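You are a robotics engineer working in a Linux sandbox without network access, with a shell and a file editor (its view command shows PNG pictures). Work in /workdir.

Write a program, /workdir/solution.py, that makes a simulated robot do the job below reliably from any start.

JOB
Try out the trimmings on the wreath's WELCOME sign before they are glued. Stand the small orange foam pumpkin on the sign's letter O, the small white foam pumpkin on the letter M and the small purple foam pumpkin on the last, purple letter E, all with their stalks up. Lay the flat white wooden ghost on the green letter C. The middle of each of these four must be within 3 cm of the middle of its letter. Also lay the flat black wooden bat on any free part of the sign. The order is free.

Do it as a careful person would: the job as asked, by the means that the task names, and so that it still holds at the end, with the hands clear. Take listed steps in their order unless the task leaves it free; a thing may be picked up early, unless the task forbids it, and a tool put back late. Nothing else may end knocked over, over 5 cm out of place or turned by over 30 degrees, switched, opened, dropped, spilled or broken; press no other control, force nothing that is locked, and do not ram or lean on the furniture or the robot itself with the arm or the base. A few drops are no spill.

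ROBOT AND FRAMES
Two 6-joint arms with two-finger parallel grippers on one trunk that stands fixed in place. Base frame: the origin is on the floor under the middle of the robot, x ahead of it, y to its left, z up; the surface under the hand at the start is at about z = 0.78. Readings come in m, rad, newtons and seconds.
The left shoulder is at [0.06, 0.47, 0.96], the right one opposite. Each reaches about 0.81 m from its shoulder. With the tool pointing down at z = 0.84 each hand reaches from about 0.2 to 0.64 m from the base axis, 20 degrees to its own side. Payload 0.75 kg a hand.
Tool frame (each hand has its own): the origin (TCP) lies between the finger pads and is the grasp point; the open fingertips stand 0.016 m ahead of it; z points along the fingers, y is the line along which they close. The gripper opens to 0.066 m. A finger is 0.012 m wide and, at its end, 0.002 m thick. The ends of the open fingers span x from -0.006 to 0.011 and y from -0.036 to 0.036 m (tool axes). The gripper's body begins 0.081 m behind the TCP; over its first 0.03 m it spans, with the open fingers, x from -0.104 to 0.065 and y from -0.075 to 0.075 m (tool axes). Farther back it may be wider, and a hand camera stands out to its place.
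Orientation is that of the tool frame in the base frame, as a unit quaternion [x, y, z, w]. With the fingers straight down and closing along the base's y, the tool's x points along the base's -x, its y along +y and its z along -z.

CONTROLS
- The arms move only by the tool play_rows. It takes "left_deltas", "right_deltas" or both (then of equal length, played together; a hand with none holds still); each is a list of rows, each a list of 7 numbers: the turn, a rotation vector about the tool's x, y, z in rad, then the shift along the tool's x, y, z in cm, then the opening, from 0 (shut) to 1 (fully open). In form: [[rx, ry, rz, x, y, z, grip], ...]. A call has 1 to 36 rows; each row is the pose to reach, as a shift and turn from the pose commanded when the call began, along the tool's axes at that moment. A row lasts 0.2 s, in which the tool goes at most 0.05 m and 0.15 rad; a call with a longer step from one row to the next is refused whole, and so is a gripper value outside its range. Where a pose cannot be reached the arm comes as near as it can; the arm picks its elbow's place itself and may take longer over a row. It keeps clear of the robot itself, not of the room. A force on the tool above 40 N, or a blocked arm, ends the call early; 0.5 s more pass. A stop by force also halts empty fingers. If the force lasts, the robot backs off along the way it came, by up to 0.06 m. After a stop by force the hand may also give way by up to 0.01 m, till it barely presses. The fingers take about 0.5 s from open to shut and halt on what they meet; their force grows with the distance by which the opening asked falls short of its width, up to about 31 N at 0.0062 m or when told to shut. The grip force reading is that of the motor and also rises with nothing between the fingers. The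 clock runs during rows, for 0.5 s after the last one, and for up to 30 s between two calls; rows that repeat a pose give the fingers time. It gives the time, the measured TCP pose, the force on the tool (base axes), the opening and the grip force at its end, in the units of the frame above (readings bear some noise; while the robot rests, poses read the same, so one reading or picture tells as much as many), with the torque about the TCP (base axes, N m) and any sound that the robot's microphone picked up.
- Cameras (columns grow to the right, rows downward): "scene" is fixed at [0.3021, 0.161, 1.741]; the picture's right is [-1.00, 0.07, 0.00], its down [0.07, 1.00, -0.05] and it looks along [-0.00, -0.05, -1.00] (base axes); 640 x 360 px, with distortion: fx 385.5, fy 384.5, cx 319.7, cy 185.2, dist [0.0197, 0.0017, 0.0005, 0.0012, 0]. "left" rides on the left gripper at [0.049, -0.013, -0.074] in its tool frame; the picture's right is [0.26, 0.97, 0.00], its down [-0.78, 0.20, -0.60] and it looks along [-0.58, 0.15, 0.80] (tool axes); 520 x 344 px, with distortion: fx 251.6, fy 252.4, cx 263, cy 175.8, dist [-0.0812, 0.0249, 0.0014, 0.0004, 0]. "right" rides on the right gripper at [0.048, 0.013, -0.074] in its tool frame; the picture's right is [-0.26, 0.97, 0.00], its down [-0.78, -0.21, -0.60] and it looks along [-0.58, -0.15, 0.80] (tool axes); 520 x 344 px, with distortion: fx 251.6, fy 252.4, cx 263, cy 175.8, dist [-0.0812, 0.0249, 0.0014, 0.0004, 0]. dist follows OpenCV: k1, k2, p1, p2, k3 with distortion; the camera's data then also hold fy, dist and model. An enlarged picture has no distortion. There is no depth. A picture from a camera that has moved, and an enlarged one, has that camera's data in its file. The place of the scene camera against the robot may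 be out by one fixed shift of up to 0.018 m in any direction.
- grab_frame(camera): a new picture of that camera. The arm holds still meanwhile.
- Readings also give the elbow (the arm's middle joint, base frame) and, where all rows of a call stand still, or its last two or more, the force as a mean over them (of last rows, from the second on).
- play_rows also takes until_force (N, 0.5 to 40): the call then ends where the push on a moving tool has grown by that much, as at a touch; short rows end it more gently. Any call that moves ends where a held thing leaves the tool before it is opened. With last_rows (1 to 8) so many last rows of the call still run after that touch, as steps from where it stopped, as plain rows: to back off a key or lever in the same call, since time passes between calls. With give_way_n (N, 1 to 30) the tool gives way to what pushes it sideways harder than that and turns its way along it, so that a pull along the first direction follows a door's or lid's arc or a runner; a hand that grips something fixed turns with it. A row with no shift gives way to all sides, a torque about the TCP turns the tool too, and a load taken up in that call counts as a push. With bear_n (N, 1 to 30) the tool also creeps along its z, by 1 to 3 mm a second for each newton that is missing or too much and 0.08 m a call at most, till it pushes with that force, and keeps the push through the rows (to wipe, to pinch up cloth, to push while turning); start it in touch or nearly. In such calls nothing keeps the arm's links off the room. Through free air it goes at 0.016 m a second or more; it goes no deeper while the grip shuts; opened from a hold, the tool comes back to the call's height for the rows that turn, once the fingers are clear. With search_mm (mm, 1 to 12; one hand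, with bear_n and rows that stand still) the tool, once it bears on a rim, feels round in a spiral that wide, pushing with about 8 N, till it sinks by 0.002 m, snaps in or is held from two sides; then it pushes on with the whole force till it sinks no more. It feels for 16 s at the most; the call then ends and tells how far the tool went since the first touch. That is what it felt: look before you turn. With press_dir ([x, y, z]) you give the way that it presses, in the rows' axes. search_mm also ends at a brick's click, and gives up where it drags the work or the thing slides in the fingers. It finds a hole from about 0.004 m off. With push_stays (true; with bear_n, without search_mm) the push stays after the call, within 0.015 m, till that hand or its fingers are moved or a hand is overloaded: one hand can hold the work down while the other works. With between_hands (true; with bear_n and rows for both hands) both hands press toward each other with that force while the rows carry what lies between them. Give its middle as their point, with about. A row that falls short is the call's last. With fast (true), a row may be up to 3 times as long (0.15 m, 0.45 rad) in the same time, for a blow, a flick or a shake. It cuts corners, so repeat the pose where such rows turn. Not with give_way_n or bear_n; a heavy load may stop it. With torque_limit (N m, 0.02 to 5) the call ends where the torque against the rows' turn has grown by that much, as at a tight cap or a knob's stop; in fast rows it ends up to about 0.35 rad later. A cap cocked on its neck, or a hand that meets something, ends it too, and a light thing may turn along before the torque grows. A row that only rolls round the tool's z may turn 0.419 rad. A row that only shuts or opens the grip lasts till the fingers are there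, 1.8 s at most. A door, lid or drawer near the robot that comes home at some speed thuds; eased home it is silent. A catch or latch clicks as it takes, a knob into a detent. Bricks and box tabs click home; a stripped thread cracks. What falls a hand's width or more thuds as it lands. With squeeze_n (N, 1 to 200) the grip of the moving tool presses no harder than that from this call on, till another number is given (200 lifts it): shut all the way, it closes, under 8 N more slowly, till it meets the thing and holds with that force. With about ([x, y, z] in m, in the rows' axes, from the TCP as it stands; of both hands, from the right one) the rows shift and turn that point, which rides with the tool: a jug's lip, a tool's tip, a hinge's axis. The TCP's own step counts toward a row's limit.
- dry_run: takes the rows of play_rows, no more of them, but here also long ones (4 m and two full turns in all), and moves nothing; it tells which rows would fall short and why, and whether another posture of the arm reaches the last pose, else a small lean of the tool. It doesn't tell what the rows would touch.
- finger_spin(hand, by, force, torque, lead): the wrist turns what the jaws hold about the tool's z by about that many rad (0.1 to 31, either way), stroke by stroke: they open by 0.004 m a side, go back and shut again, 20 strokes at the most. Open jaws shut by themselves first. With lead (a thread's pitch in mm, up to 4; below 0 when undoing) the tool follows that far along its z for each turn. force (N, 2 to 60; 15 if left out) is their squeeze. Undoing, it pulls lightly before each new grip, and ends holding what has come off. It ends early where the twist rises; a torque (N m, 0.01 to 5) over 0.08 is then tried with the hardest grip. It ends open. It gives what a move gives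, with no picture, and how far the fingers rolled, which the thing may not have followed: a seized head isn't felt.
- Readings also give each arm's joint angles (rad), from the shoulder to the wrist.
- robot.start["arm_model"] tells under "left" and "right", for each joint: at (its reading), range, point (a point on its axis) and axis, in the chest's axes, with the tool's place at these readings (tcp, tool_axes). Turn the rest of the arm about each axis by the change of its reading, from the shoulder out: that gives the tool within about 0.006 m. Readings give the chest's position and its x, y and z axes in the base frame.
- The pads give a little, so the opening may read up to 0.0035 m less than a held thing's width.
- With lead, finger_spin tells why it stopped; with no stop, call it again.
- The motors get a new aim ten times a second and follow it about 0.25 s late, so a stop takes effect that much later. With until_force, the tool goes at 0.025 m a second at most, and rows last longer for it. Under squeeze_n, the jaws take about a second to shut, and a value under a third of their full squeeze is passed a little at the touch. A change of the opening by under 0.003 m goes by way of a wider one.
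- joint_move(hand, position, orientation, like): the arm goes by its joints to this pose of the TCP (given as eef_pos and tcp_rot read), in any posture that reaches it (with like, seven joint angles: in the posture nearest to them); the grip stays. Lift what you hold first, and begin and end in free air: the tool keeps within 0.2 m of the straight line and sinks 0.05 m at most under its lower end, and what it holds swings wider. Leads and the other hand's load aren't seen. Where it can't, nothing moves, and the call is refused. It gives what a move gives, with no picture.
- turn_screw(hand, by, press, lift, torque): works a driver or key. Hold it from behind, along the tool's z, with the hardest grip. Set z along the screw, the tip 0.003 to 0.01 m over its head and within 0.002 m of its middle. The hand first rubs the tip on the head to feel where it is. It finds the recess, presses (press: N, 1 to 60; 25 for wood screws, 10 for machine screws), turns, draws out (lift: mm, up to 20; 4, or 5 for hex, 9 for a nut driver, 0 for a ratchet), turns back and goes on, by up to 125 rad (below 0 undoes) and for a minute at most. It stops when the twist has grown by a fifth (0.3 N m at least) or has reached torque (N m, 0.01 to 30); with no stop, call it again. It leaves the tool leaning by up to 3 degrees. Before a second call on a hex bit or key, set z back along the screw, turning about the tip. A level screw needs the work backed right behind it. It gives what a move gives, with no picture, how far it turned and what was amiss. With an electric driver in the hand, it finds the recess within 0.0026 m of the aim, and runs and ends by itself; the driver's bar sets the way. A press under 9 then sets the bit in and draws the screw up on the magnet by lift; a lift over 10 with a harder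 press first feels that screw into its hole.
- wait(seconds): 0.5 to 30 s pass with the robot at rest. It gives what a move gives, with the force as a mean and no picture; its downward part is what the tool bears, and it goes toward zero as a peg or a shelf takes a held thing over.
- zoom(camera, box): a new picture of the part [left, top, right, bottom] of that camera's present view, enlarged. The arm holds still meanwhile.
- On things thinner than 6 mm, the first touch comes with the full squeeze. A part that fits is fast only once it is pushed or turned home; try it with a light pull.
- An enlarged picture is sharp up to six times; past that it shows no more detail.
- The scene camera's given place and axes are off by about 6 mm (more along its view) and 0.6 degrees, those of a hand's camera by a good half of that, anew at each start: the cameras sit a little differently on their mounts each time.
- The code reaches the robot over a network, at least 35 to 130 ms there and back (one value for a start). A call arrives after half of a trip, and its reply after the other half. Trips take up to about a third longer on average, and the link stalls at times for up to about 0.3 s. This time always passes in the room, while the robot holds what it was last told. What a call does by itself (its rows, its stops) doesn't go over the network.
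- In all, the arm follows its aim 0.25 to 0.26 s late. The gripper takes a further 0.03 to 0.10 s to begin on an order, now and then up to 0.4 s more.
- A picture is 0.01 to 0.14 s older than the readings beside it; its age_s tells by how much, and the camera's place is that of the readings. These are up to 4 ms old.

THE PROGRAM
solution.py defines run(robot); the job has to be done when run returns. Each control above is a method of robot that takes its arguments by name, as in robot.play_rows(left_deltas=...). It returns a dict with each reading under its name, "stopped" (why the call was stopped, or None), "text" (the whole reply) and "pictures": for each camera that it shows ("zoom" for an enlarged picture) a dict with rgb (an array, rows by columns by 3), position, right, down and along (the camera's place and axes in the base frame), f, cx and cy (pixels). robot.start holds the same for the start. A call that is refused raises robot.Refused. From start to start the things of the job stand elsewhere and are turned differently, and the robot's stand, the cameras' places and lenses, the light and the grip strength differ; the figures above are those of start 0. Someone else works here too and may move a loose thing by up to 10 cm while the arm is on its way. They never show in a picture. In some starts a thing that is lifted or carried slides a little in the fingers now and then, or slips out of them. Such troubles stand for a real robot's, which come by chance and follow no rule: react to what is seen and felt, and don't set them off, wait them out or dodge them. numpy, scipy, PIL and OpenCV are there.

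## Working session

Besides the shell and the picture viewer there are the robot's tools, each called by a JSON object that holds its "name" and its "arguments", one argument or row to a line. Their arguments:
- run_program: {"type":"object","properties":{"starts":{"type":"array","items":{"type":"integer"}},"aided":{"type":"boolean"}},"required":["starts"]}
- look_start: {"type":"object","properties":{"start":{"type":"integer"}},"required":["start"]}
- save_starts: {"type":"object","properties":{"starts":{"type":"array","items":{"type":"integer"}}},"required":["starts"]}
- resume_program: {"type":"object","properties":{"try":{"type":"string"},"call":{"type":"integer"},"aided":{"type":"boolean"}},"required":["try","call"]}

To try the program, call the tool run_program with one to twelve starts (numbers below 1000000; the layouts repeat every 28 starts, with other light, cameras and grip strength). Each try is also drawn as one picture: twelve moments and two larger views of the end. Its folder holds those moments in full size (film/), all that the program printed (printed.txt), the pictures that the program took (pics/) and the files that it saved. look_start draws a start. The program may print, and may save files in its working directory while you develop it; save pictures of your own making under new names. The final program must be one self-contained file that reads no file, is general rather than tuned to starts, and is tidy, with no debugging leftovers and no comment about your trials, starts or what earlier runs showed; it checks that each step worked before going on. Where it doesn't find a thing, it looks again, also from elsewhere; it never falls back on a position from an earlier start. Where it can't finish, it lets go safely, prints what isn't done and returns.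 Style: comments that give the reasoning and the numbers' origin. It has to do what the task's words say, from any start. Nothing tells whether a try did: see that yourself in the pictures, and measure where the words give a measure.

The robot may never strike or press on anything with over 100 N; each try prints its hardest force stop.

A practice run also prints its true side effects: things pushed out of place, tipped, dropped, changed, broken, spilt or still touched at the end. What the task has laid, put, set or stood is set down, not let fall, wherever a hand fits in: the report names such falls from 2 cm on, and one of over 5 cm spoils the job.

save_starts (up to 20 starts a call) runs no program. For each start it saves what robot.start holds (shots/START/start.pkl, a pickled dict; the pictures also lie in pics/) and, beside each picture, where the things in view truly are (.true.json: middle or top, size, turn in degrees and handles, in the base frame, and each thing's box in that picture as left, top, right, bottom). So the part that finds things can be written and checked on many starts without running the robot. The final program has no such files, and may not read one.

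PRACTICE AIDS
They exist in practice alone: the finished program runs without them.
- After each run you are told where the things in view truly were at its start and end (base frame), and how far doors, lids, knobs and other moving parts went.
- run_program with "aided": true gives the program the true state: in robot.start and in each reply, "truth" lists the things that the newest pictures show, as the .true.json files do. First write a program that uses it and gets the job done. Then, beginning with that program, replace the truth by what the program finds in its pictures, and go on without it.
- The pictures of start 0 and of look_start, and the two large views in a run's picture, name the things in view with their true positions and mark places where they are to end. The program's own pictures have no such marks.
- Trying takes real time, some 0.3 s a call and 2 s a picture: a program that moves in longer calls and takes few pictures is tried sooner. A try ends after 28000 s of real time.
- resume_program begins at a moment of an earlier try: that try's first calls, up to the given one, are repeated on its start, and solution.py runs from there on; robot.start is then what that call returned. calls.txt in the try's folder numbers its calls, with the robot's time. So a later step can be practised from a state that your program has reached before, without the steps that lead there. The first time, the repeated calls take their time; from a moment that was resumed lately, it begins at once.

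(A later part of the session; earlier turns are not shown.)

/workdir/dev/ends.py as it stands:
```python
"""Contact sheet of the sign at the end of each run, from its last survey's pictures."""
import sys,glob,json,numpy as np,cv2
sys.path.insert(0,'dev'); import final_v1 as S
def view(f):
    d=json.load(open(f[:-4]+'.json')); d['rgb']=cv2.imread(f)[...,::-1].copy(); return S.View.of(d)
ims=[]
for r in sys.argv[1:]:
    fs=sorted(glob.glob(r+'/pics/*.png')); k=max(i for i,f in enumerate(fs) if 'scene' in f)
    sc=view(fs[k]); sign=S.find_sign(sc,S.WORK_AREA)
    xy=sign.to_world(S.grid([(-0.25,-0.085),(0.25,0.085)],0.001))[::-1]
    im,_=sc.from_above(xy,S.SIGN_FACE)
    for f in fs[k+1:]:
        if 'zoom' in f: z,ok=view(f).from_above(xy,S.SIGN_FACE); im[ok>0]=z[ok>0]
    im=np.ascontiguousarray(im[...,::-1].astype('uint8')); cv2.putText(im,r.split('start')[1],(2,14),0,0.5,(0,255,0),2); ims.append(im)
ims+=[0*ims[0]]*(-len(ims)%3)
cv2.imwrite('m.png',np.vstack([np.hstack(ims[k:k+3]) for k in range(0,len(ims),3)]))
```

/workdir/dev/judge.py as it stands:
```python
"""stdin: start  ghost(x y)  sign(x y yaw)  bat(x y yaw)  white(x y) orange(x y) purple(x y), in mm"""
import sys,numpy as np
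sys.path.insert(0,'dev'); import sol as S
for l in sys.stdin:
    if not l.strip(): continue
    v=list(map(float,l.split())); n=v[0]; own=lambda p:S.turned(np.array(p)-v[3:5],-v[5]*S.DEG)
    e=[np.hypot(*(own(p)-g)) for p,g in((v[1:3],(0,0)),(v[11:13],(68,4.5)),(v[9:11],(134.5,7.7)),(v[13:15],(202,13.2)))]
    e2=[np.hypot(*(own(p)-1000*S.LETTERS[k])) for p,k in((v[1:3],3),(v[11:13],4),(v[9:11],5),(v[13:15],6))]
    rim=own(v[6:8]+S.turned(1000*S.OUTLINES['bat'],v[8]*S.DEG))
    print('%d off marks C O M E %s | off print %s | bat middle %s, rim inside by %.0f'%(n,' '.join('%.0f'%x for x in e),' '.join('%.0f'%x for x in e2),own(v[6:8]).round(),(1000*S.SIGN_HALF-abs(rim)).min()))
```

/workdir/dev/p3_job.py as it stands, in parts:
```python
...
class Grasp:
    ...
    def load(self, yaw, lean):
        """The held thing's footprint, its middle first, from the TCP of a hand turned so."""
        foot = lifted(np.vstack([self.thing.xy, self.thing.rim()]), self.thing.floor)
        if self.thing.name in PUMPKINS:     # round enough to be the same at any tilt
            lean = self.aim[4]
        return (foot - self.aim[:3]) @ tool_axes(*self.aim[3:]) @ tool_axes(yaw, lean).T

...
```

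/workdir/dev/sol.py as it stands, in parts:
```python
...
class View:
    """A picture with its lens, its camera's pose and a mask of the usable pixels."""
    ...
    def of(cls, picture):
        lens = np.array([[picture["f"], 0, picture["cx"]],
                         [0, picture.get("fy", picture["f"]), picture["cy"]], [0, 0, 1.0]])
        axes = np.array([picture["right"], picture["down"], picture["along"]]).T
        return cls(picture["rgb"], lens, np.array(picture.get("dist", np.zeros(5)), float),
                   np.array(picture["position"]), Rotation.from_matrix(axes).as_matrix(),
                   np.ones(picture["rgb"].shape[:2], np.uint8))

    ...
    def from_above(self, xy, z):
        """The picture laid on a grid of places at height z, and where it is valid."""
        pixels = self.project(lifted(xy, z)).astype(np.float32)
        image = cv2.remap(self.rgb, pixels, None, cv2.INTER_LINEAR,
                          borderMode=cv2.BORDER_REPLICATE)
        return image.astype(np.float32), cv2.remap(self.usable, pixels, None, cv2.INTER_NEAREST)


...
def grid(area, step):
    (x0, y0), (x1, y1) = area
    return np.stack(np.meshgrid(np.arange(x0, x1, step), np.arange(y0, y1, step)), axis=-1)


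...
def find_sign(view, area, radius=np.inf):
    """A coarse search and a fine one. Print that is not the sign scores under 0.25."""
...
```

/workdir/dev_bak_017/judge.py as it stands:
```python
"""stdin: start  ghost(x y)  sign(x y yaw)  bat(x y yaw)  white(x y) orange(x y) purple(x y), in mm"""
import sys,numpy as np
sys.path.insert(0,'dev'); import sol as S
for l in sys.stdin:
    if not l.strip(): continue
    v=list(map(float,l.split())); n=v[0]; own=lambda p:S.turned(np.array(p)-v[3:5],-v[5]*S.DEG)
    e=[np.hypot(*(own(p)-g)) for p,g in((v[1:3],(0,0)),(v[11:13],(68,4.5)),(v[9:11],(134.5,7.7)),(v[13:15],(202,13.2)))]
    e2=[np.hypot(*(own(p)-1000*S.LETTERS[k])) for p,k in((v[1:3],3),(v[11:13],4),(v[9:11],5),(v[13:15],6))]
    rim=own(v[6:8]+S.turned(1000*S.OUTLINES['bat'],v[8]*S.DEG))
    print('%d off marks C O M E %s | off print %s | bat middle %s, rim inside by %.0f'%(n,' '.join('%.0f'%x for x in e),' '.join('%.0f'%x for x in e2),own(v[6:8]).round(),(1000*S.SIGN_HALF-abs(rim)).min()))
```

```bash
cd /workdir; python3 dev/judge.py <<'E'
124 487 5 485 10 -90 488 178 151 492 -126 489 -61 500 -191
125 478 76 476 74 -89 475 170 141 486 -63 483 5 494 -128
126 400 71 405 72 91 393 -25 130 396 203 403 136 385 267
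127 426 59 428 59 90 412 -64 60 421 192 423 121 412 256
128 539 54 533 59 -90 534 228 160 544 -77 537 -11 550 -144
129 461 21 463 19 82 431 -102 49 475 155 468 86 475 217
130 482 68 480 64 -87 474 231 -20 494 -71 487 0 502 -137
131 470 80 467 78 -96 484 246 161 460 -62 464 17 465 -122
132 485 62 484 60 -90 486 155 -40 492 -77 485 -1 499 -139
133 445 52 447 48 -78 417 199 -31 479 -89 465 -15 505 -141
134 425 224 425 221 -93 433 333 -30 424 86 425 153 426 17
135 477 68 478 71 94 473 -69 58 464 203 471 136 451 266
E
python3 dev/ends.py runs/022_*; sed -n 36,62p runs/022_start124/calls.txt | tr '\n' ';'; ls runs/022_start124/pics/*left.png | xargs -n1 basename | tr '\n' ' '
```

```text
124 off marks C O M E 5 3 2 2 | off print 5 7 7 8 | bat middle [-168.    3.], rim inside by 30
125 off marks C O M E 3 2 3 1 | off print 2 6 8 9 | bat middle [-96.   1.], rim inside by 35
126 off marks C O M E 5 5 4 7 | off print 4 2 2 3 | bat middle [-97.  14.], rim inside by 31
127 off marks C O M E 2 6 2 6 | off print 1 4 4 4 | bat middle [-123.   16.], rim inside by 31
128 off marks C O M E 8 2 4 4 | off print 7 6 8 10 | bat middle [-169.    1.], rim inside by 31
129 off marks C O M E 3 1 2 5 | off print 2 3 7 4 | bat middle [-124.   15.], rim inside by 31
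130 off marks C O M E 4 4 1 2 | off print 4 1 7 9 | bat middle [-167.    3.], rim inside by 34
131 off marks C O M E 4 7 5 6 | off print 3 4 11 7 | bat middle [-169.   -1.], rim inside by 32
132 off marks C O M E 2 8 3 3 | off print 2 4 8 6 | bat middle [-95.   2.], rim inside by 38
133 off marks C O M E 4 3 8 7 | off print 5 2 12 5 | bat middle [-154.    2.], rim inside by 39
134 off marks C O M E 3 1 2 2 | off print 3 4 6 11 | bat middle [-112.    2.], rim inside by 35
135 off marks C O M E 3 3 3 6 | off print 3 1 4 3 | bat middle [-139.   15.], rim inside by 30
36 107.2 s play_rows;37 107.2 s grab_frame;38 109.4 s play_rows;39 111.1 s play_rows;40 112.1 s play_rows;41 113.0 s play_rows;42 114.0 s play_rows;43 117.0 s play_rows;44 118.5 s play_rows;45 120.3 s play_rows;46 122.7 s play_rows;47 124.5 s play_rows;48 131.2 s play_rows;49 131.2 s grab_frame;50 131.3 s zoom;51 131.4 s zoom;52 131.4 s zoom;53 131.5 s zoom;54 153.1 s play_rows;55 153.2 s grab_frame;56 155.4 s play_rows;57 155.4 s grab_frame;58 157.6 s play_rows;59 159.3 s play_rows;60 160.3 s play_rows;61 161.2 s play_rows;62 162.2 s play_rows;000_left.png 014_left.png 016_left.png 019_left.png 021_left.png 045_left.png 047_left.png 069_left.png 071_left.png 166_left.png 168_left.png 
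```

View /workdir/m.png

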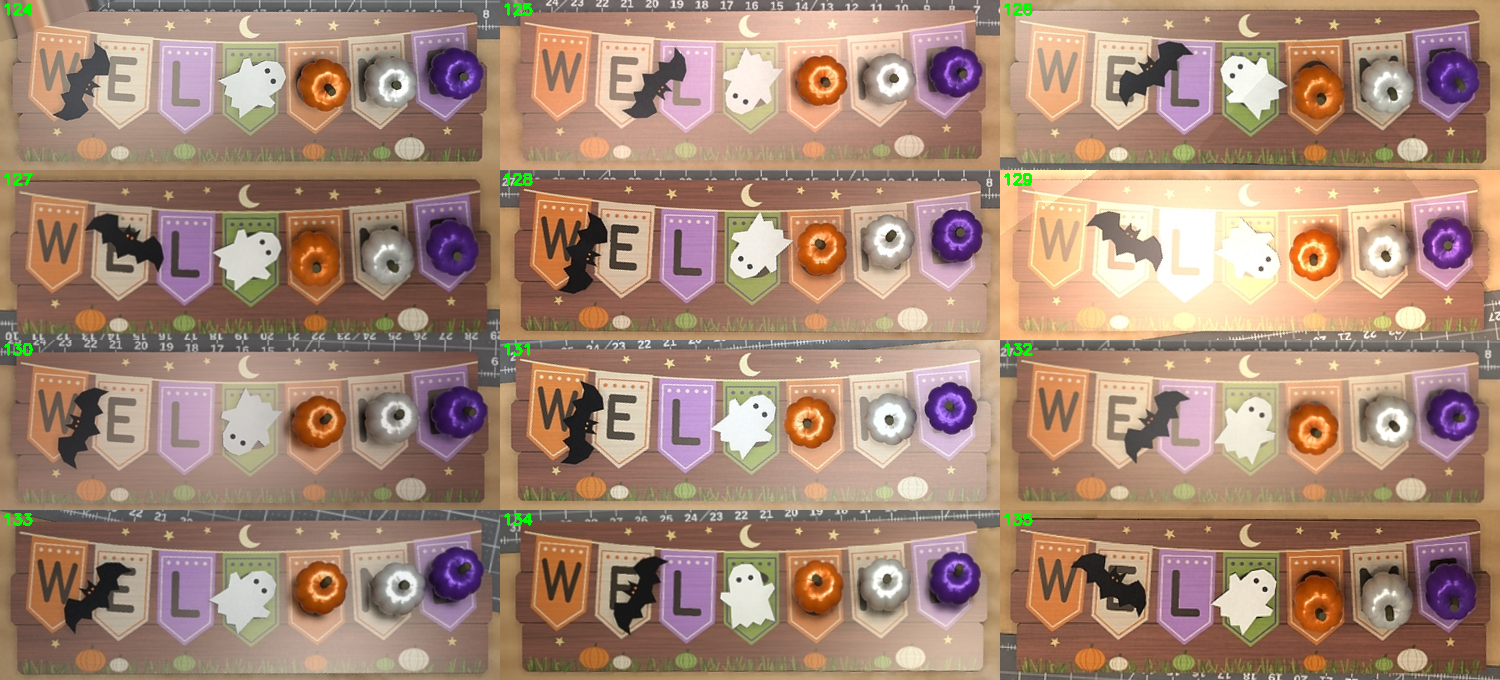

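```bash
cd /workdir; python3 -c "
import cv2,numpy as np
cv2.imwrite('m.png',np.hstack([cv2.imread('runs/022_start124/pics/%s_left.png'%k) for k in ('047','071')]))"; md5sum solution.py
```

```text
7023d6cf51983b6d2c9a45d591c1fa09  solution.py
```

View /workdir/m.png

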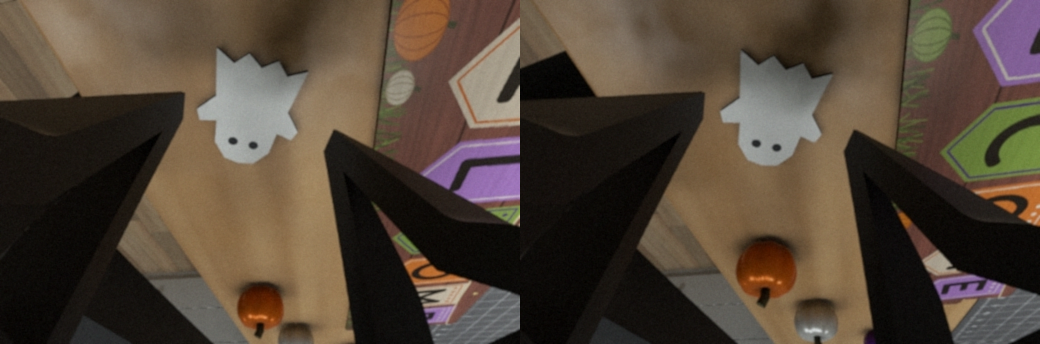

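{"name": "run_program", "arguments": {
  "starts": [136,137,138,139,28001,28016,28017,28020,28024,28009,28014,28025]
}}

```text
start 136: the program ran to its end; ended at 417 s after 182 calls; force stops 0; side effects: none; picture: runs/023_start136/film.png
truly, at the start (base frame, m): wooden ghost middle [0.298, 0.265, 0.781], turned 85.0 degrees; welcome sign middle [0.479, 0.077, 0.783], turned 90.0 degrees; wooden bat middle [0.412, 0.472, 0.781], turned 9.0 degrees; foam pumpkin middle [0.293, -0.034, 0.804], turned 6.0 degrees; sign face top [0.479, 0.199, 0.784], turned 89.0 degrees; foam pumpkin middle [0.332, 0.034, 0.804], turned 81.0 degrees; foam pumpkin middle [0.356, -0.172, 0.804], turned -82.0 degrees; tied mesh curl middle [0.777, 0.258, 0.824], its own corners [[0.758, 0.318, 0.803], [0.824, 0.231, 0.826], [0.809, 0.215, 0.824], [0.72, 0.272, 0.812]], 82% lying open; tied mesh curl middle [0.813, 0.267, 0.834], its own corners [[0.816, 0.312, 0.806], [0.829, 0.221, 0.842], [0.825, 0.221, 0.844], [0.804, 0.31, 0.807]], 57% lying open; tied mesh curl middle [0.8, 0.194, 0.832], its own corners [[0.797, 0.221, 0.834], [0.831, 0.211, 0.832], [0.822, 0.185, 0.828], [0.771, 0.165, 0.819]], 100% lying open; flat striped mesh piece middle [0.612, 0.7, 0.782], its own corners [[0.517, 0.827, 0.787], [0.517, 0.573, 0.79], [0.707, 0.573, 0.79], [0.708, 0.827, 0.787]], 100% lying open; tied mesh curl middle [0.815, 0.17, 0.871], its own corners [[0.781, 0.158, 0.878], [0.821, 0.209, 0.853], [0.838, 0.196, 0.862], [0.803, 0.145, 0.887]], 32% lying open; pipe cleaner middle [0.811, 0.544, 0.784]
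truly, at the end (base frame, m): wooden ghost middle [0.475, 0.078, 0.786], turned 50.0 degrees; welcome sign middle [0.479, 0.077, 0.783], turned 90.0 degrees; wooden bat middle [0.465, -0.018, 0.785], turned -58.0 degrees; foam pumpkin middle [0.471, 0.21, 0.808], turned 15.0 degrees; sign face top [0.479, 0.199, 0.784], turned 89.0 degrees; foam pumpkin middle [0.477, 0.14, 0.808], turned 72.0 degrees; foam pumpkin middle [0.465, 0.275, 0.808], turned -43.0 degrees
All five trimmings are in place.

start 137: the program ran to its end; ended at 396 s after 156 calls; force stops 0; side effects: none; picture: runs/023_start137/film.png
truly, at the start (base frame, m): wooden ghost middle [0.298, 0.199, 0.781], turned -85.0 degrees; welcome sign middle [0.501, 0.126, 0.783], turned -77.0 degrees; wooden bat middle [0.352, 0.449, 0.781], turned 9.0 degrees; foam pumpkin middle [0.296, -0.114, 0.804], turned -55.0 degrees; sign face top [0.529, 0.007, 0.785], turned -77.0 degrees; foam pumpkin middle [0.309, 0.004, 0.804], turned 78.0 degrees; foam pumpkin middle [0.381, -0.209, 0.804], turned 179.0 degrees
truly, at the end (base frame, m): wooden ghost middle [0.51, 0.126, 0.786], turned -120.0 degrees; welcome sign middle [0.5, 0.127, 0.783], turned -77.0 degrees; wooden bat middle [0.465, 0.294, 0.786], turned -10.0 degrees; foam pumpkin middle [0.544, -0.001, 0.809], turned -45.0 degrees; sign face top [0.527, 0.009, 0.785], turned -77.0 degrees; foam pumpkin middle [0.522, 0.067, 0.809], turned 88.0 degrees; foam pumpkin middle [0.561, -0.062, 0.81], turned -159.0 degrees; flat striped mesh piece middle [0.612, 0.7, 0.782], its own corners [[0.517, 0.827, 0.787], [0.517, 0.573, 0.79], [0.707, 0.573, 0.79], [0.708, 0.827, 0.787]], 100% lying open
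Fetching the ghost: it is no longer where it was
All five trimmings are in place.

start 138: the program ran to its end; ended at 480 s after 226 calls; force stops 0; side effects: none; picture: runs/023_start138/film.png
truly, at the start (base frame, m): wooden ghost middle [0.393, 0.275, 0.781], turned -79.0 degrees; welcome sign middle [0.515, 0.247, 0.783], turned -96.0 degrees; wooden bat middle [0.388, 0.467, 0.781], turned 19.0 degrees; foam pumpkin middle [0.401, -0.076, 0.804], turned -171.0 degrees; sign face top [0.503, 0.127, 0.784], turned -96.0 degrees; foam pumpkin middle [0.328, 0.155, 0.804], turned -6.0 degrees; foam pumpkin middle [0.501, -0.167, 0.804], turned -144.0 degrees; tied mesh curl middle [0.827, 0.258, 0.824], its own corners [[0.808, 0.318, 0.803], [0.874, 0.231, 0.826], [0.859, 0.215, 0.824], [0.77, 0.272, 0.812]], 82% lying open
truly, at the end (base frame, m): wooden ghost middle [0.529, 0.251, 0.786], turned -110.0 degrees; welcome sign middle [0.524, 0.249, 0.783], turned -94.0 degrees; wooden bat middle [0.539, 0.415, 0.786], turned -1.0 degrees; foam pumpkin middle [0.521, 0.13, 0.808], turned 170.0 degrees; sign face top [0.514, 0.128, 0.784], turned -95.0 degrees; foam pumpkin middle [0.523, 0.184, 0.808], turned -52.0 degrees; foam pumpkin middle [0.521, 0.057, 0.808], turned -122.0 degrees
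Fetching the ghost: stopped in row 10 (left hand): the held thing left the tool; the commanded pose is now the measured one
Fetching the ghost: stopped in row 10 (left hand): the held thing left the tool; the commanded pose is now the measured one
All five trimmings are in place.

start 139: the program ran to its end; ended at 411 s after 164 calls; force stops 0; side effects: none; picture: runs/023_start139/film.png
truly, at the start (base frame, m): wooden ghost middle [0.327, 0.196, 0.781], turned 108.0 degrees; welcome sign middle [0.453, 0.075, 0.783], turned 78.0 degrees; wooden bat middle [0.389, 0.486, 0.781], turned 100.0 degrees; foam pumpkin middle [0.275, -0.152, 0.804], turned 103.0 degrees; sign face top [0.478, 0.194, 0.784], turned 77.0 degrees; foam pumpkin middle [0.321, 0.054, 0.804], turned 88.0 degrees; foam pumpkin middle [0.483, -0.317, 0.804], turned 131.0 degrees
truly, at the end (base frame, m): wooden ghost middle [0.451, 0.077, 0.786], turned 50.0 degrees; welcome sign middle [0.453, 0.075, 0.783], turned 78.0 degrees; wooden bat middle [0.415, -0.017, 0.785], turned 113.0 degrees; foam pumpkin middle [0.474, 0.207, 0.809], turned 73.0 degrees; sign face top [0.478, 0.194, 0.784], turned 77.0 degrees; foam pumpkin middle [0.462, 0.14, 0.809], turned 66.0 degrees; foam pumpkin middle [0.483, 0.272, 0.809], turned -160.0 degrees
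All five trimmings are in place.

start 28001: the program ran to its end; ended at 367 s after 142 calls; force stops 0; side effects: none; picture: runs/023_start28001/film.png
truly, at the start (base frame, m): wooden ghost middle [0.324, 0.228, 0.781], turned 171.0 degrees; welcome sign middle [0.534, 0.06, 0.783], turned -90.0 degrees; wooden bat middle [0.503, 0.375, 0.781], turned -48.0 degrees; foam pumpkin middle [0.368, -0.21, 0.804], turned 66.0 degrees; sign face top [0.534, -0.062, 0.784], turned -91.0 degrees; foam pumpkin middle [0.401, 0.108, 0.804], turned -99.0 degrees; foam pumpkin middle [0.462, -0.395, 0.804], turned 94.0 degrees
truly, at the end (base frame, m): wooden ghost middle [0.533, 0.056, 0.786], turned 146.0 degrees; welcome sign middle [0.535, 0.053, 0.783], turned -90.0 degrees; wooden bat middle [0.536, 0.193, 0.786], turned -40.0 degrees; foam pumpkin middle [0.542, -0.087, 0.809], turned 125.0 degrees; sign face top [0.535, -0.068, 0.784], turned -91.0 degrees; foam pumpkin middle [0.536, -0.013, 0.809], turned -91.0 degrees; foam pumpkin middle [0.548, -0.145, 0.809], turned 93.0 degrees
All five trimmings are in place.

start 28016: the program ran to its end; ended at 374 s after 147 calls; force stops 0; side effects: none; picture: runs/023_start28016/film.png
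truly, at the start (base frame, m): wooden ghost middle [0.422, 0.105, 0.781], turned 89.0 degrees; welcome sign middle [0.534, 0.06, 0.783], turned -90.0 degrees; wooden bat middle [0.435, 0.386, 0.781], turned -106.0 degrees; foam pumpkin middle [0.342, -0.114, 0.804], turned -90.0 degrees; sign face top [0.534, -0.062, 0.784], turned -91.0 degrees; foam pumpkin middle [0.335, 0.13, 0.804], turned 58.0 degrees; foam pumpkin middle [0.407, -0.4, 0.804], turned 166.0 degrees
truly, at the end (base frame, m): wooden ghost middle [0.542, 0.059, 0.786], turned 47.0 degrees; welcome sign middle [0.534, 0.061, 0.783], turned -90.0 degrees; wooden bat middle [0.533, 0.23, 0.786], turned 161.0 degrees; foam pumpkin middle [0.54, -0.082, 0.809], turned -71.0 degrees; sign face top [0.533, -0.061, 0.784], turned -91.0 degrees; foam pumpkin middle [0.537, -0.009, 0.809], turned 88.0 degrees; foam pumpkin middle [0.548, -0.143, 0.809], turned 176.0 degrees
All five trimmings are in place.

start 28017: the program ran to its end; ended at 519 s after 209 calls; force stops 0; side effects: none; picture: runs/023_start28017/film.png
truly, at the start (base frame, m): wooden ghost middle [0.276, 0.152, 0.781], turned 5.0 degrees; welcome sign middle [0.463, 0.019, 0.783], turned 82.0 degrees; wooden bat middle [0.425, 0.357, 0.781], turned -140.0 degrees; foam pumpkin middle [0.276, -0.176, 0.804], turned 28.0 degrees; sign face top [0.48, 0.139, 0.784], turned 81.0 degrees; foam pumpkin middle [0.297, -0.006, 0.804], turned 16.0 degrees; foam pumpkin middle [0.416, -0.373, 0.804], turned 97.0 degrees; tied mesh curl middle [0.777, 0.158, 0.824], its own corners [[0.758, 0.218, 0.803], [0.824, 0.131, 0.826], [0.809, 0.115, 0.824], [0.72, 0.172, 0.812]], 82% lying open; tied mesh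 curl middle [0.813, 0.167, 0.834], its own corners [[0.816, 0.212, 0.806], [0.829, 0.121, 0.842], [0.825, 0.121, 0.844], [0.804, 0.21, 0.807]], 57% lying open
truly, at the end (base frame, m): wooden ghost middle [0.461, 0.023, 0.786], turned -61.0 degrees; welcome sign middle [0.463, 0.019, 0.783], turned 82.0 degrees; wooden bat middle [0.434, -0.088, 0.785], turned 50.0 degrees; foam pumpkin middle [0.475, 0.153, 0.809], turned 48.0 degrees; sign face top [0.48, 0.139, 0.784], turned 81.0 degrees; foam pumpkin middle [0.47, 0.084, 0.809], turned 4.0 degrees; foam pumpkin middle [0.475, 0.219, 0.809], turned 178.0 degrees; flat striped mesh piece middle [0.612, 0.6, 0.782], its own corners [[0.517, 0.727, 0.787], [0.517, 0.473, 0.79], [0.707, 0.473, 0.79], [0.708, 0.727, 0.787]], 100% lying open
All five trimmings are in place.

start 28020: the program ran to its end; ended at 391 s after 169 calls; force stops 0; side effects: none; picture: runs/023_start28020/film.png
truly, at the start (base frame, m): wooden ghost middle [0.366, 0.155, 0.781], turned -112.0 degrees; welcome sign middle [0.484, 0.06, 0.783], turned -90.0 degrees; wooden bat middle [0.271, 0.424, 0.781], turned -92.0 degrees; foam pumpkin middle [0.336, -0.163, 0.804], turned -176.0 degrees; sign face top [0.484, -0.062, 0.784], turned -91.0 degrees; foam pumpkin middle [0.352, 0.063, 0.804], turned -87.0 degrees; foam pumpkin middle [0.43, -0.234, 0.804], turned -59.0 degrees
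truly, at the end (base frame, m): wooden ghost middle [0.488, 0.063, 0.786], turned -119.0 degrees; welcome sign middle [0.486, 0.062, 0.783], turned -90.0 degrees; wooden bat middle [0.488, 0.159, 0.786], turned -41.0 degrees; foam pumpkin middle [0.494, -0.073, 0.809], turned -144.0 degrees; sign face top [0.485, -0.06, 0.784], turned -91.0 degrees; foam pumpkin middle [0.484, -0.003, 0.808], turned -87.0 degrees; foam pumpkin middle [0.501, -0.136, 0.809], turned -59.0 degrees; flat striped mesh piece middle [0.612, 0.65, 0.782], its own corners [[0.517, 0.777, 0.787], [0.517, 0.523, 0.79], [0.707, 0.523, 0.79], [0.708, 0.777, 0.787]], 100% lying open
Fetching the bat: it is no longer where it was
All five trimmings are in place.

start 28024: the program ran to its end; ended at 404 s after 164 calls; force stops 0; side effects: none; picture: runs/023_start28024/film.png
truly, at the start (base frame, m): wooden ghost middle [0.298, 0.265, 0.781], turned 85.0 degrees; welcome sign middle [0.479, 0.077, 0.783], turned 90.0 degrees; wooden bat middle [0.412, 0.472, 0.781], turned 9.0 degrees; foam pumpkin middle [0.293, -0.034, 0.804], turned 6.0 degrees; sign face top [0.479, 0.199, 0.784], turned 89.0 degrees; foam pumpkin middle [0.332, 0.034, 0.804], turned 81.0 degrees; foam pumpkin middle [0.356, -0.172, 0.804], turned -82.0 degrees; tied mesh curl middle [0.777, 0.258, 0.824], its own corners [[0.758, 0.318, 0.803], [0.824, 0.231, 0.826], [0.809, 0.215, 0.824], [0.72, 0.272, 0.812]], 82% lying open; tied mesh curl middle [0.813, 0.267, 0.834], its own corners [[0.816, 0.312, 0.806], [0.829, 0.221, 0.842], [0.825, 0.221, 0.844], [0.804, 0.31, 0.807]], 57% lying open; tied mesh curl middle [0.8, 0.194, 0.832], its own corners [[0.797, 0.221, 0.834], [0.831, 0.211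, 0.832], [0.822, 0.185, 0.828], [0.771, 0.165, 0.819]], 100% lying open
truly, at the end (base frame, m): wooden ghost middle [0.478, 0.079, 0.786], turned 50.0 degrees; welcome sign middle [0.479, 0.077, 0.783], turned 90.0 degrees; wooden bat middle [0.466, -0.003, 0.785], turned -41.0 degrees; foam pumpkin middle [0.471, 0.209, 0.808], turned 26.0 degrees; sign face top [0.479, 0.199, 0.784], turned 89.0 degrees; foam pumpkin middle [0.478, 0.142, 0.808], turned 83.0 degrees; foam pumpkin middle [0.464, 0.277, 0.808], turned -33.0 degrees; flat striped mesh piece middle [0.612, 0.7, 0.782], its own corners [[0.517, 0.827, 0.787], [0.517, 0.573, 0.79], [0.707, 0.573, 0.79], [0.708, 0.827, 0.787]], 100% lying open
All five trimmings are in place.

start 28009: the program ran to its end; ended at 521 s after 213 calls; force stops 0; side effects: none; picture: runs/023_start28009/film.png
truly, at the start (base frame, m): wooden ghost middle [0.287, 0.169, 0.781], turned -24.0 degrees; welcome sign middle [0.42, 0.035, 0.783], turned 86.0 degrees; wooden bat middle [0.281, 0.281, 0.781], turned 77.0 degrees; foam pumpkin middle [0.296, -0.202, 0.804], turned -122.0 degrees; sign face top [0.428, 0.157, 0.784], turned 86.0 degrees; foam pumpkin middle [0.261, 0.002, 0.804], turned -91.0 degrees; foam pumpkin middle [0.35, -0.366, 0.804], turned 9.0 degrees; tied mesh curl middle [0.727, 0.158, 0.824], its own corners [[0.708, 0.218, 0.803], [0.774, 0.131, 0.826], [0.759, 0.115, 0.824], [0.67, 0.172, 0.812]], 82% lying open
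truly, at the end (base frame, m): wooden ghost middle [0.414, 0.039, 0.786], turned 40.0 degrees; welcome sign middle [0.42, 0.035, 0.783], turned 86.0 degrees; wooden bat middle [0.398, -0.079, 0.785], turned 62.0 degrees; foam pumpkin middle [0.415, 0.166, 0.808], turned -124.0 degrees; sign face top [0.428, 0.157, 0.784], turned 86.0 degrees; foam pumpkin middle [0.418, 0.098, 0.808], turned -98.0 degrees; foam pumpkin middle [0.415, 0.23, 0.808], turned 91.0 degrees; flat striped mesh piece middle [0.562, 0.6, 0.782], its own corners [[0.467, 0.727, 0.787], [0.467, 0.473, 0.79], [0.657, 0.473, 0.79], [0.658, 0.727, 0.787]], 100% lying open
All five trimmings are in place.

start 28014: the program ran to its end; ended at 548 s after 240 calls; force stops 0; side effects: wooden bat was let fall 3 cm into its place; picture: runs/023_start28014/film.png
truly, at the start (base frame, m): wooden ghost middle [0.231, 0.139, 0.781], turned -170.0 degrees; welcome sign middle [0.405, 0.072, 0.783], turned 91.0 degrees; wooden bat middle [0.261, 0.369, 0.781], turned 154.0 degrees; foam pumpkin middle [0.22, -0.096, 0.804], turned -80.0 degrees; sign face top [0.402, 0.193, 0.784], turned 91.0 degrees; foam pumpkin middle [0.242, 0.015, 0.804], turned -99.0 degrees; foam pumpkin middle [0.34, -0.327, 0.804], turned -82.0 degrees; tied mesh curl middle [0.727, 0.208, 0.824], its own corners [[0.708, 0.268, 0.803], [0.774, 0.181, 0.826], [0.759, 0.165, 0.824], [0.67, 0.222, 0.812]], 82% lying open; tied mesh curl middle [0.758, 0.055, 0.814], its own corners [[0.771, 0.044, 0.81], [0.77, 0.085, 0.813], [0.754, 0.08, 0.812], [0.743, 0.027, 0.81]], 100% lying open; tied mesh curl middle [0.75, 0.144, 0.832], its own corners [[0.747, 0.171, 0.834], [0.781, 0.161, 0.832], [0.772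, 0.135, 0.828], [0.721, 0.115, 0.819]], 100% lying open; tied mesh curl middle [0.763, 0.217, 0.834], its own corners [[0.766, 0.262, 0.806], [0.779, 0.171, 0.842], [0.775, 0.171, 0.844], [0.754, 0.26, 0.807]], 57% lying open
truly, at the end (base frame, m): wooden ghost middle [0.4, 0.073, 0.785], turned -141.0 degrees; welcome sign middle [0.405, 0.072, 0.783], turned 91.0 degrees; wooden bat middle [0.389, -0.016, 0.785], turned 128.0 degrees; foam pumpkin middle [0.395, 0.204, 0.808], turned 2.0 degrees; sign face top [0.402, 0.193, 0.784], turned 91.0 degrees; foam pumpkin middle [0.4, 0.137, 0.808], turned -149.0 degrees; foam pumpkin middle [0.385, 0.27, 0.808], turned -18.0 degrees; flat striped mesh piece middle [0.562, 0.65, 0.782], its own corners [[0.467, 0.777, 0.787], [0.467, 0.523, 0.79], [0.657, 0.523, 0.79], [0.658, 0.777, 0.787]], 100% lying open
Fetching the ghost: the fingers missed it
Fetching the ghost: stopped in row 11 (left hand): the held thing left the tool; the commanded pose is now the measured one
Fetching the bat: stopped in row 26 (left hand): the held thing left the tool; the commanded pose is now the measured one
All five trimmings are in place.

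start 28025: the program ran to its end; ended at 349 s after 142 calls; force stops 0; side effects: none; picture: runs/023_start28025/film.png
truly, at the start (base frame, m): wooden ghost middle [0.298, 0.199, 0.781], turned -84.0 degrees; welcome sign middle [0.501, 0.126, 0.783], turned -77.0 degrees; wooden bat middle [0.352, 0.449, 0.781], turned 9.0 degrees; foam pumpkin middle [0.296, -0.114, 0.804], turned -55.0 degrees; sign face top [0.529, 0.007, 0.785], turned -77.0 degrees; foam pumpkin middle [0.309, 0.004, 0.804], turned 78.0 degrees; foam pumpkin middle [0.381, -0.209, 0.804], turned 179.0 degrees
truly, at the end (base frame, m): wooden ghost middle [0.505, 0.129, 0.786], turned -118.0 degrees; welcome sign middle [0.501, 0.126, 0.783], turned -77.0 degrees; wooden bat middle [0.464, 0.293, 0.786], turned -10.0 degrees; foam pumpkin middle [0.542, -0.004, 0.809], turned -37.0 degrees; sign face top [0.528, 0.007, 0.785], turned -78.0 degrees; foam pumpkin middle [0.522, 0.06, 0.809], turned 93.0 degrees; foam pumpkin middle [0.563, -0.066, 0.81], turned -160.0 degrees; flat striped mesh piece middle [0.612, 0.7, 0.782], its own corners [[0.517, 0.827, 0.787], [0.517, 0.573, 0.79], [0.707, 0.573, 0.79], [0.707, 0.827, 0.787]], 100% lying open
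All five trimmings are in place.
```

```bash
cd /workdir; python3 dev/judge.py <<'E'
136 475 78 479 77 90 465 -18 -58 471 210 477 140 465 275
137 510 126 500 127 -77 465 294 -10 544 -1 522 67 561 -62
138 529 251 524 249 -94 539 415 -1 521 130 523 184 521 57
139 451 77 453 75 78 415 -17 113 474 207 462 140 483 272
28001 533 56 535 53 -90 536 193 -40 542 -87 536 -13 548 -145
28016 542 59 534 61 -90 533 230 161 540 -82 537 -9 548 -143
28017 461 23 463 19 82 434 -88 50 475 153 470 84 475 219
28020 488 63 486 62 -90 488 159 -41 494 -73 484 -3 501 -136
28024 478 79 479 77 90 466 -3 -41 471 209 478 142 464 277
28009 414 39 420 35 86 398 -79 62 415 166 418 98 415 230
28014 400 73 405 72 91 389 -16 128 395 204 400 137 385 270
28025 505 129 501 126 -77 464 293 -10 542 -4 522 60 563 -66
E
python3 dev/ends.py runs/023_*; cp m.png m1.png
cat > dev/story.py <<'E'
"""Every survey of one run, seen from above."""
import sys,glob,json,numpy as np,cv2
sys.path.insert(0,'dev'); import final_v1 as S
def view(f):
    d=json.load(open(f[:-4]+'.json')); d['rgb']=cv2.imread(f)[...,::-1].copy(); return S.View.of(d)
fs=sorted(glob.glob(sys.argv[1]+'/pics/*.png')); ims=[]; xy=None
for k,f in enumerate(fs[:-1]):
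    if 'scene' in f and 'zoom' in fs[k+1]:
        sc=view(f); s=S.find_sign(sc,S.WORK_AREA)
        if xy is None: xy=S.grid([(s.xy[0]-0.26,s.xy[1]-0.36),(s.xy[0]+0.1,s.xy[1]+0.29)],0.0013).transpose(1,0,2)
        im=np.ascontiguousarray(sc.from_above(xy,S.SIGN_FACE)[0][...,::-1].astype('uint8'))
        cv2.putText(im,'%s %s %.1f'%(f.split('/')[-1][:3],(1000*s.xy).round(),s.yaw/S.DEG),(2,14),0,0.5,(0,255,0),1); ims.append(im)
ims+=[0*ims[0]]*(-len(ims)%3)
cv2.imwrite('m.png',np.vstack([np.hstack(ims[k:k+3]) for k in range(0,len(ims),3)]))
E
python3 dev/story.py runs/023_start138
```

```text
136 off marks C O M E 4 6 2 4 | off print 3 2 4 5 | bat middle [-95.  14.], rim inside by 30
137 off marks C O M E 10 6 6 6 | off print 9 6 9 5 | bat middle [-171.    3.], rim inside by 33
138 off marks C O M E 5 3 16 11 | off print 5 1 10 4 | bat middle [-167.    3.], rim inside by 29
139 off marks C O M E 3 3 1 3 | off print 2 2 4 6 | bat middle [-98.  18.], rim inside by 27
28001 off marks C O M E 4 4 6 4 | off print 4 2 11 5 | bat middle [-140.    1.], rim inside by 37
28016 off marks C O M E 8 3 9 2 | off print 7 6 14 11 | bat middle [-169.   -1.], rim inside by 33
28017 off marks C O M E 4 4 1 4 | off print 4 1 5 6 | bat middle [-110.   14.], rim inside by 32
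28020 off marks C O M E 2 7 1 4 | off print 1 5 6 5 | bat middle [-97.   2.], rim inside by 38
28024 off marks C O M E 2 5 3 3 | off print 2 2 3 7 | bat middle [-80.  13.], rim inside by 23
28009 off marks C O M E 7 6 8 10 | off print 6 4 7 4 | bat middle [-115.   14.], rim inside by 35
28014 off marks C O M E 5 3 2 5 | off print 4 1 3 5 | bat middle [-88.  18.], rim inside by 27
28025 off marks C O M E 5 2 3 4 | off print 4 5 8 8 | bat middle [-171.    2.], rim inside by 33
```

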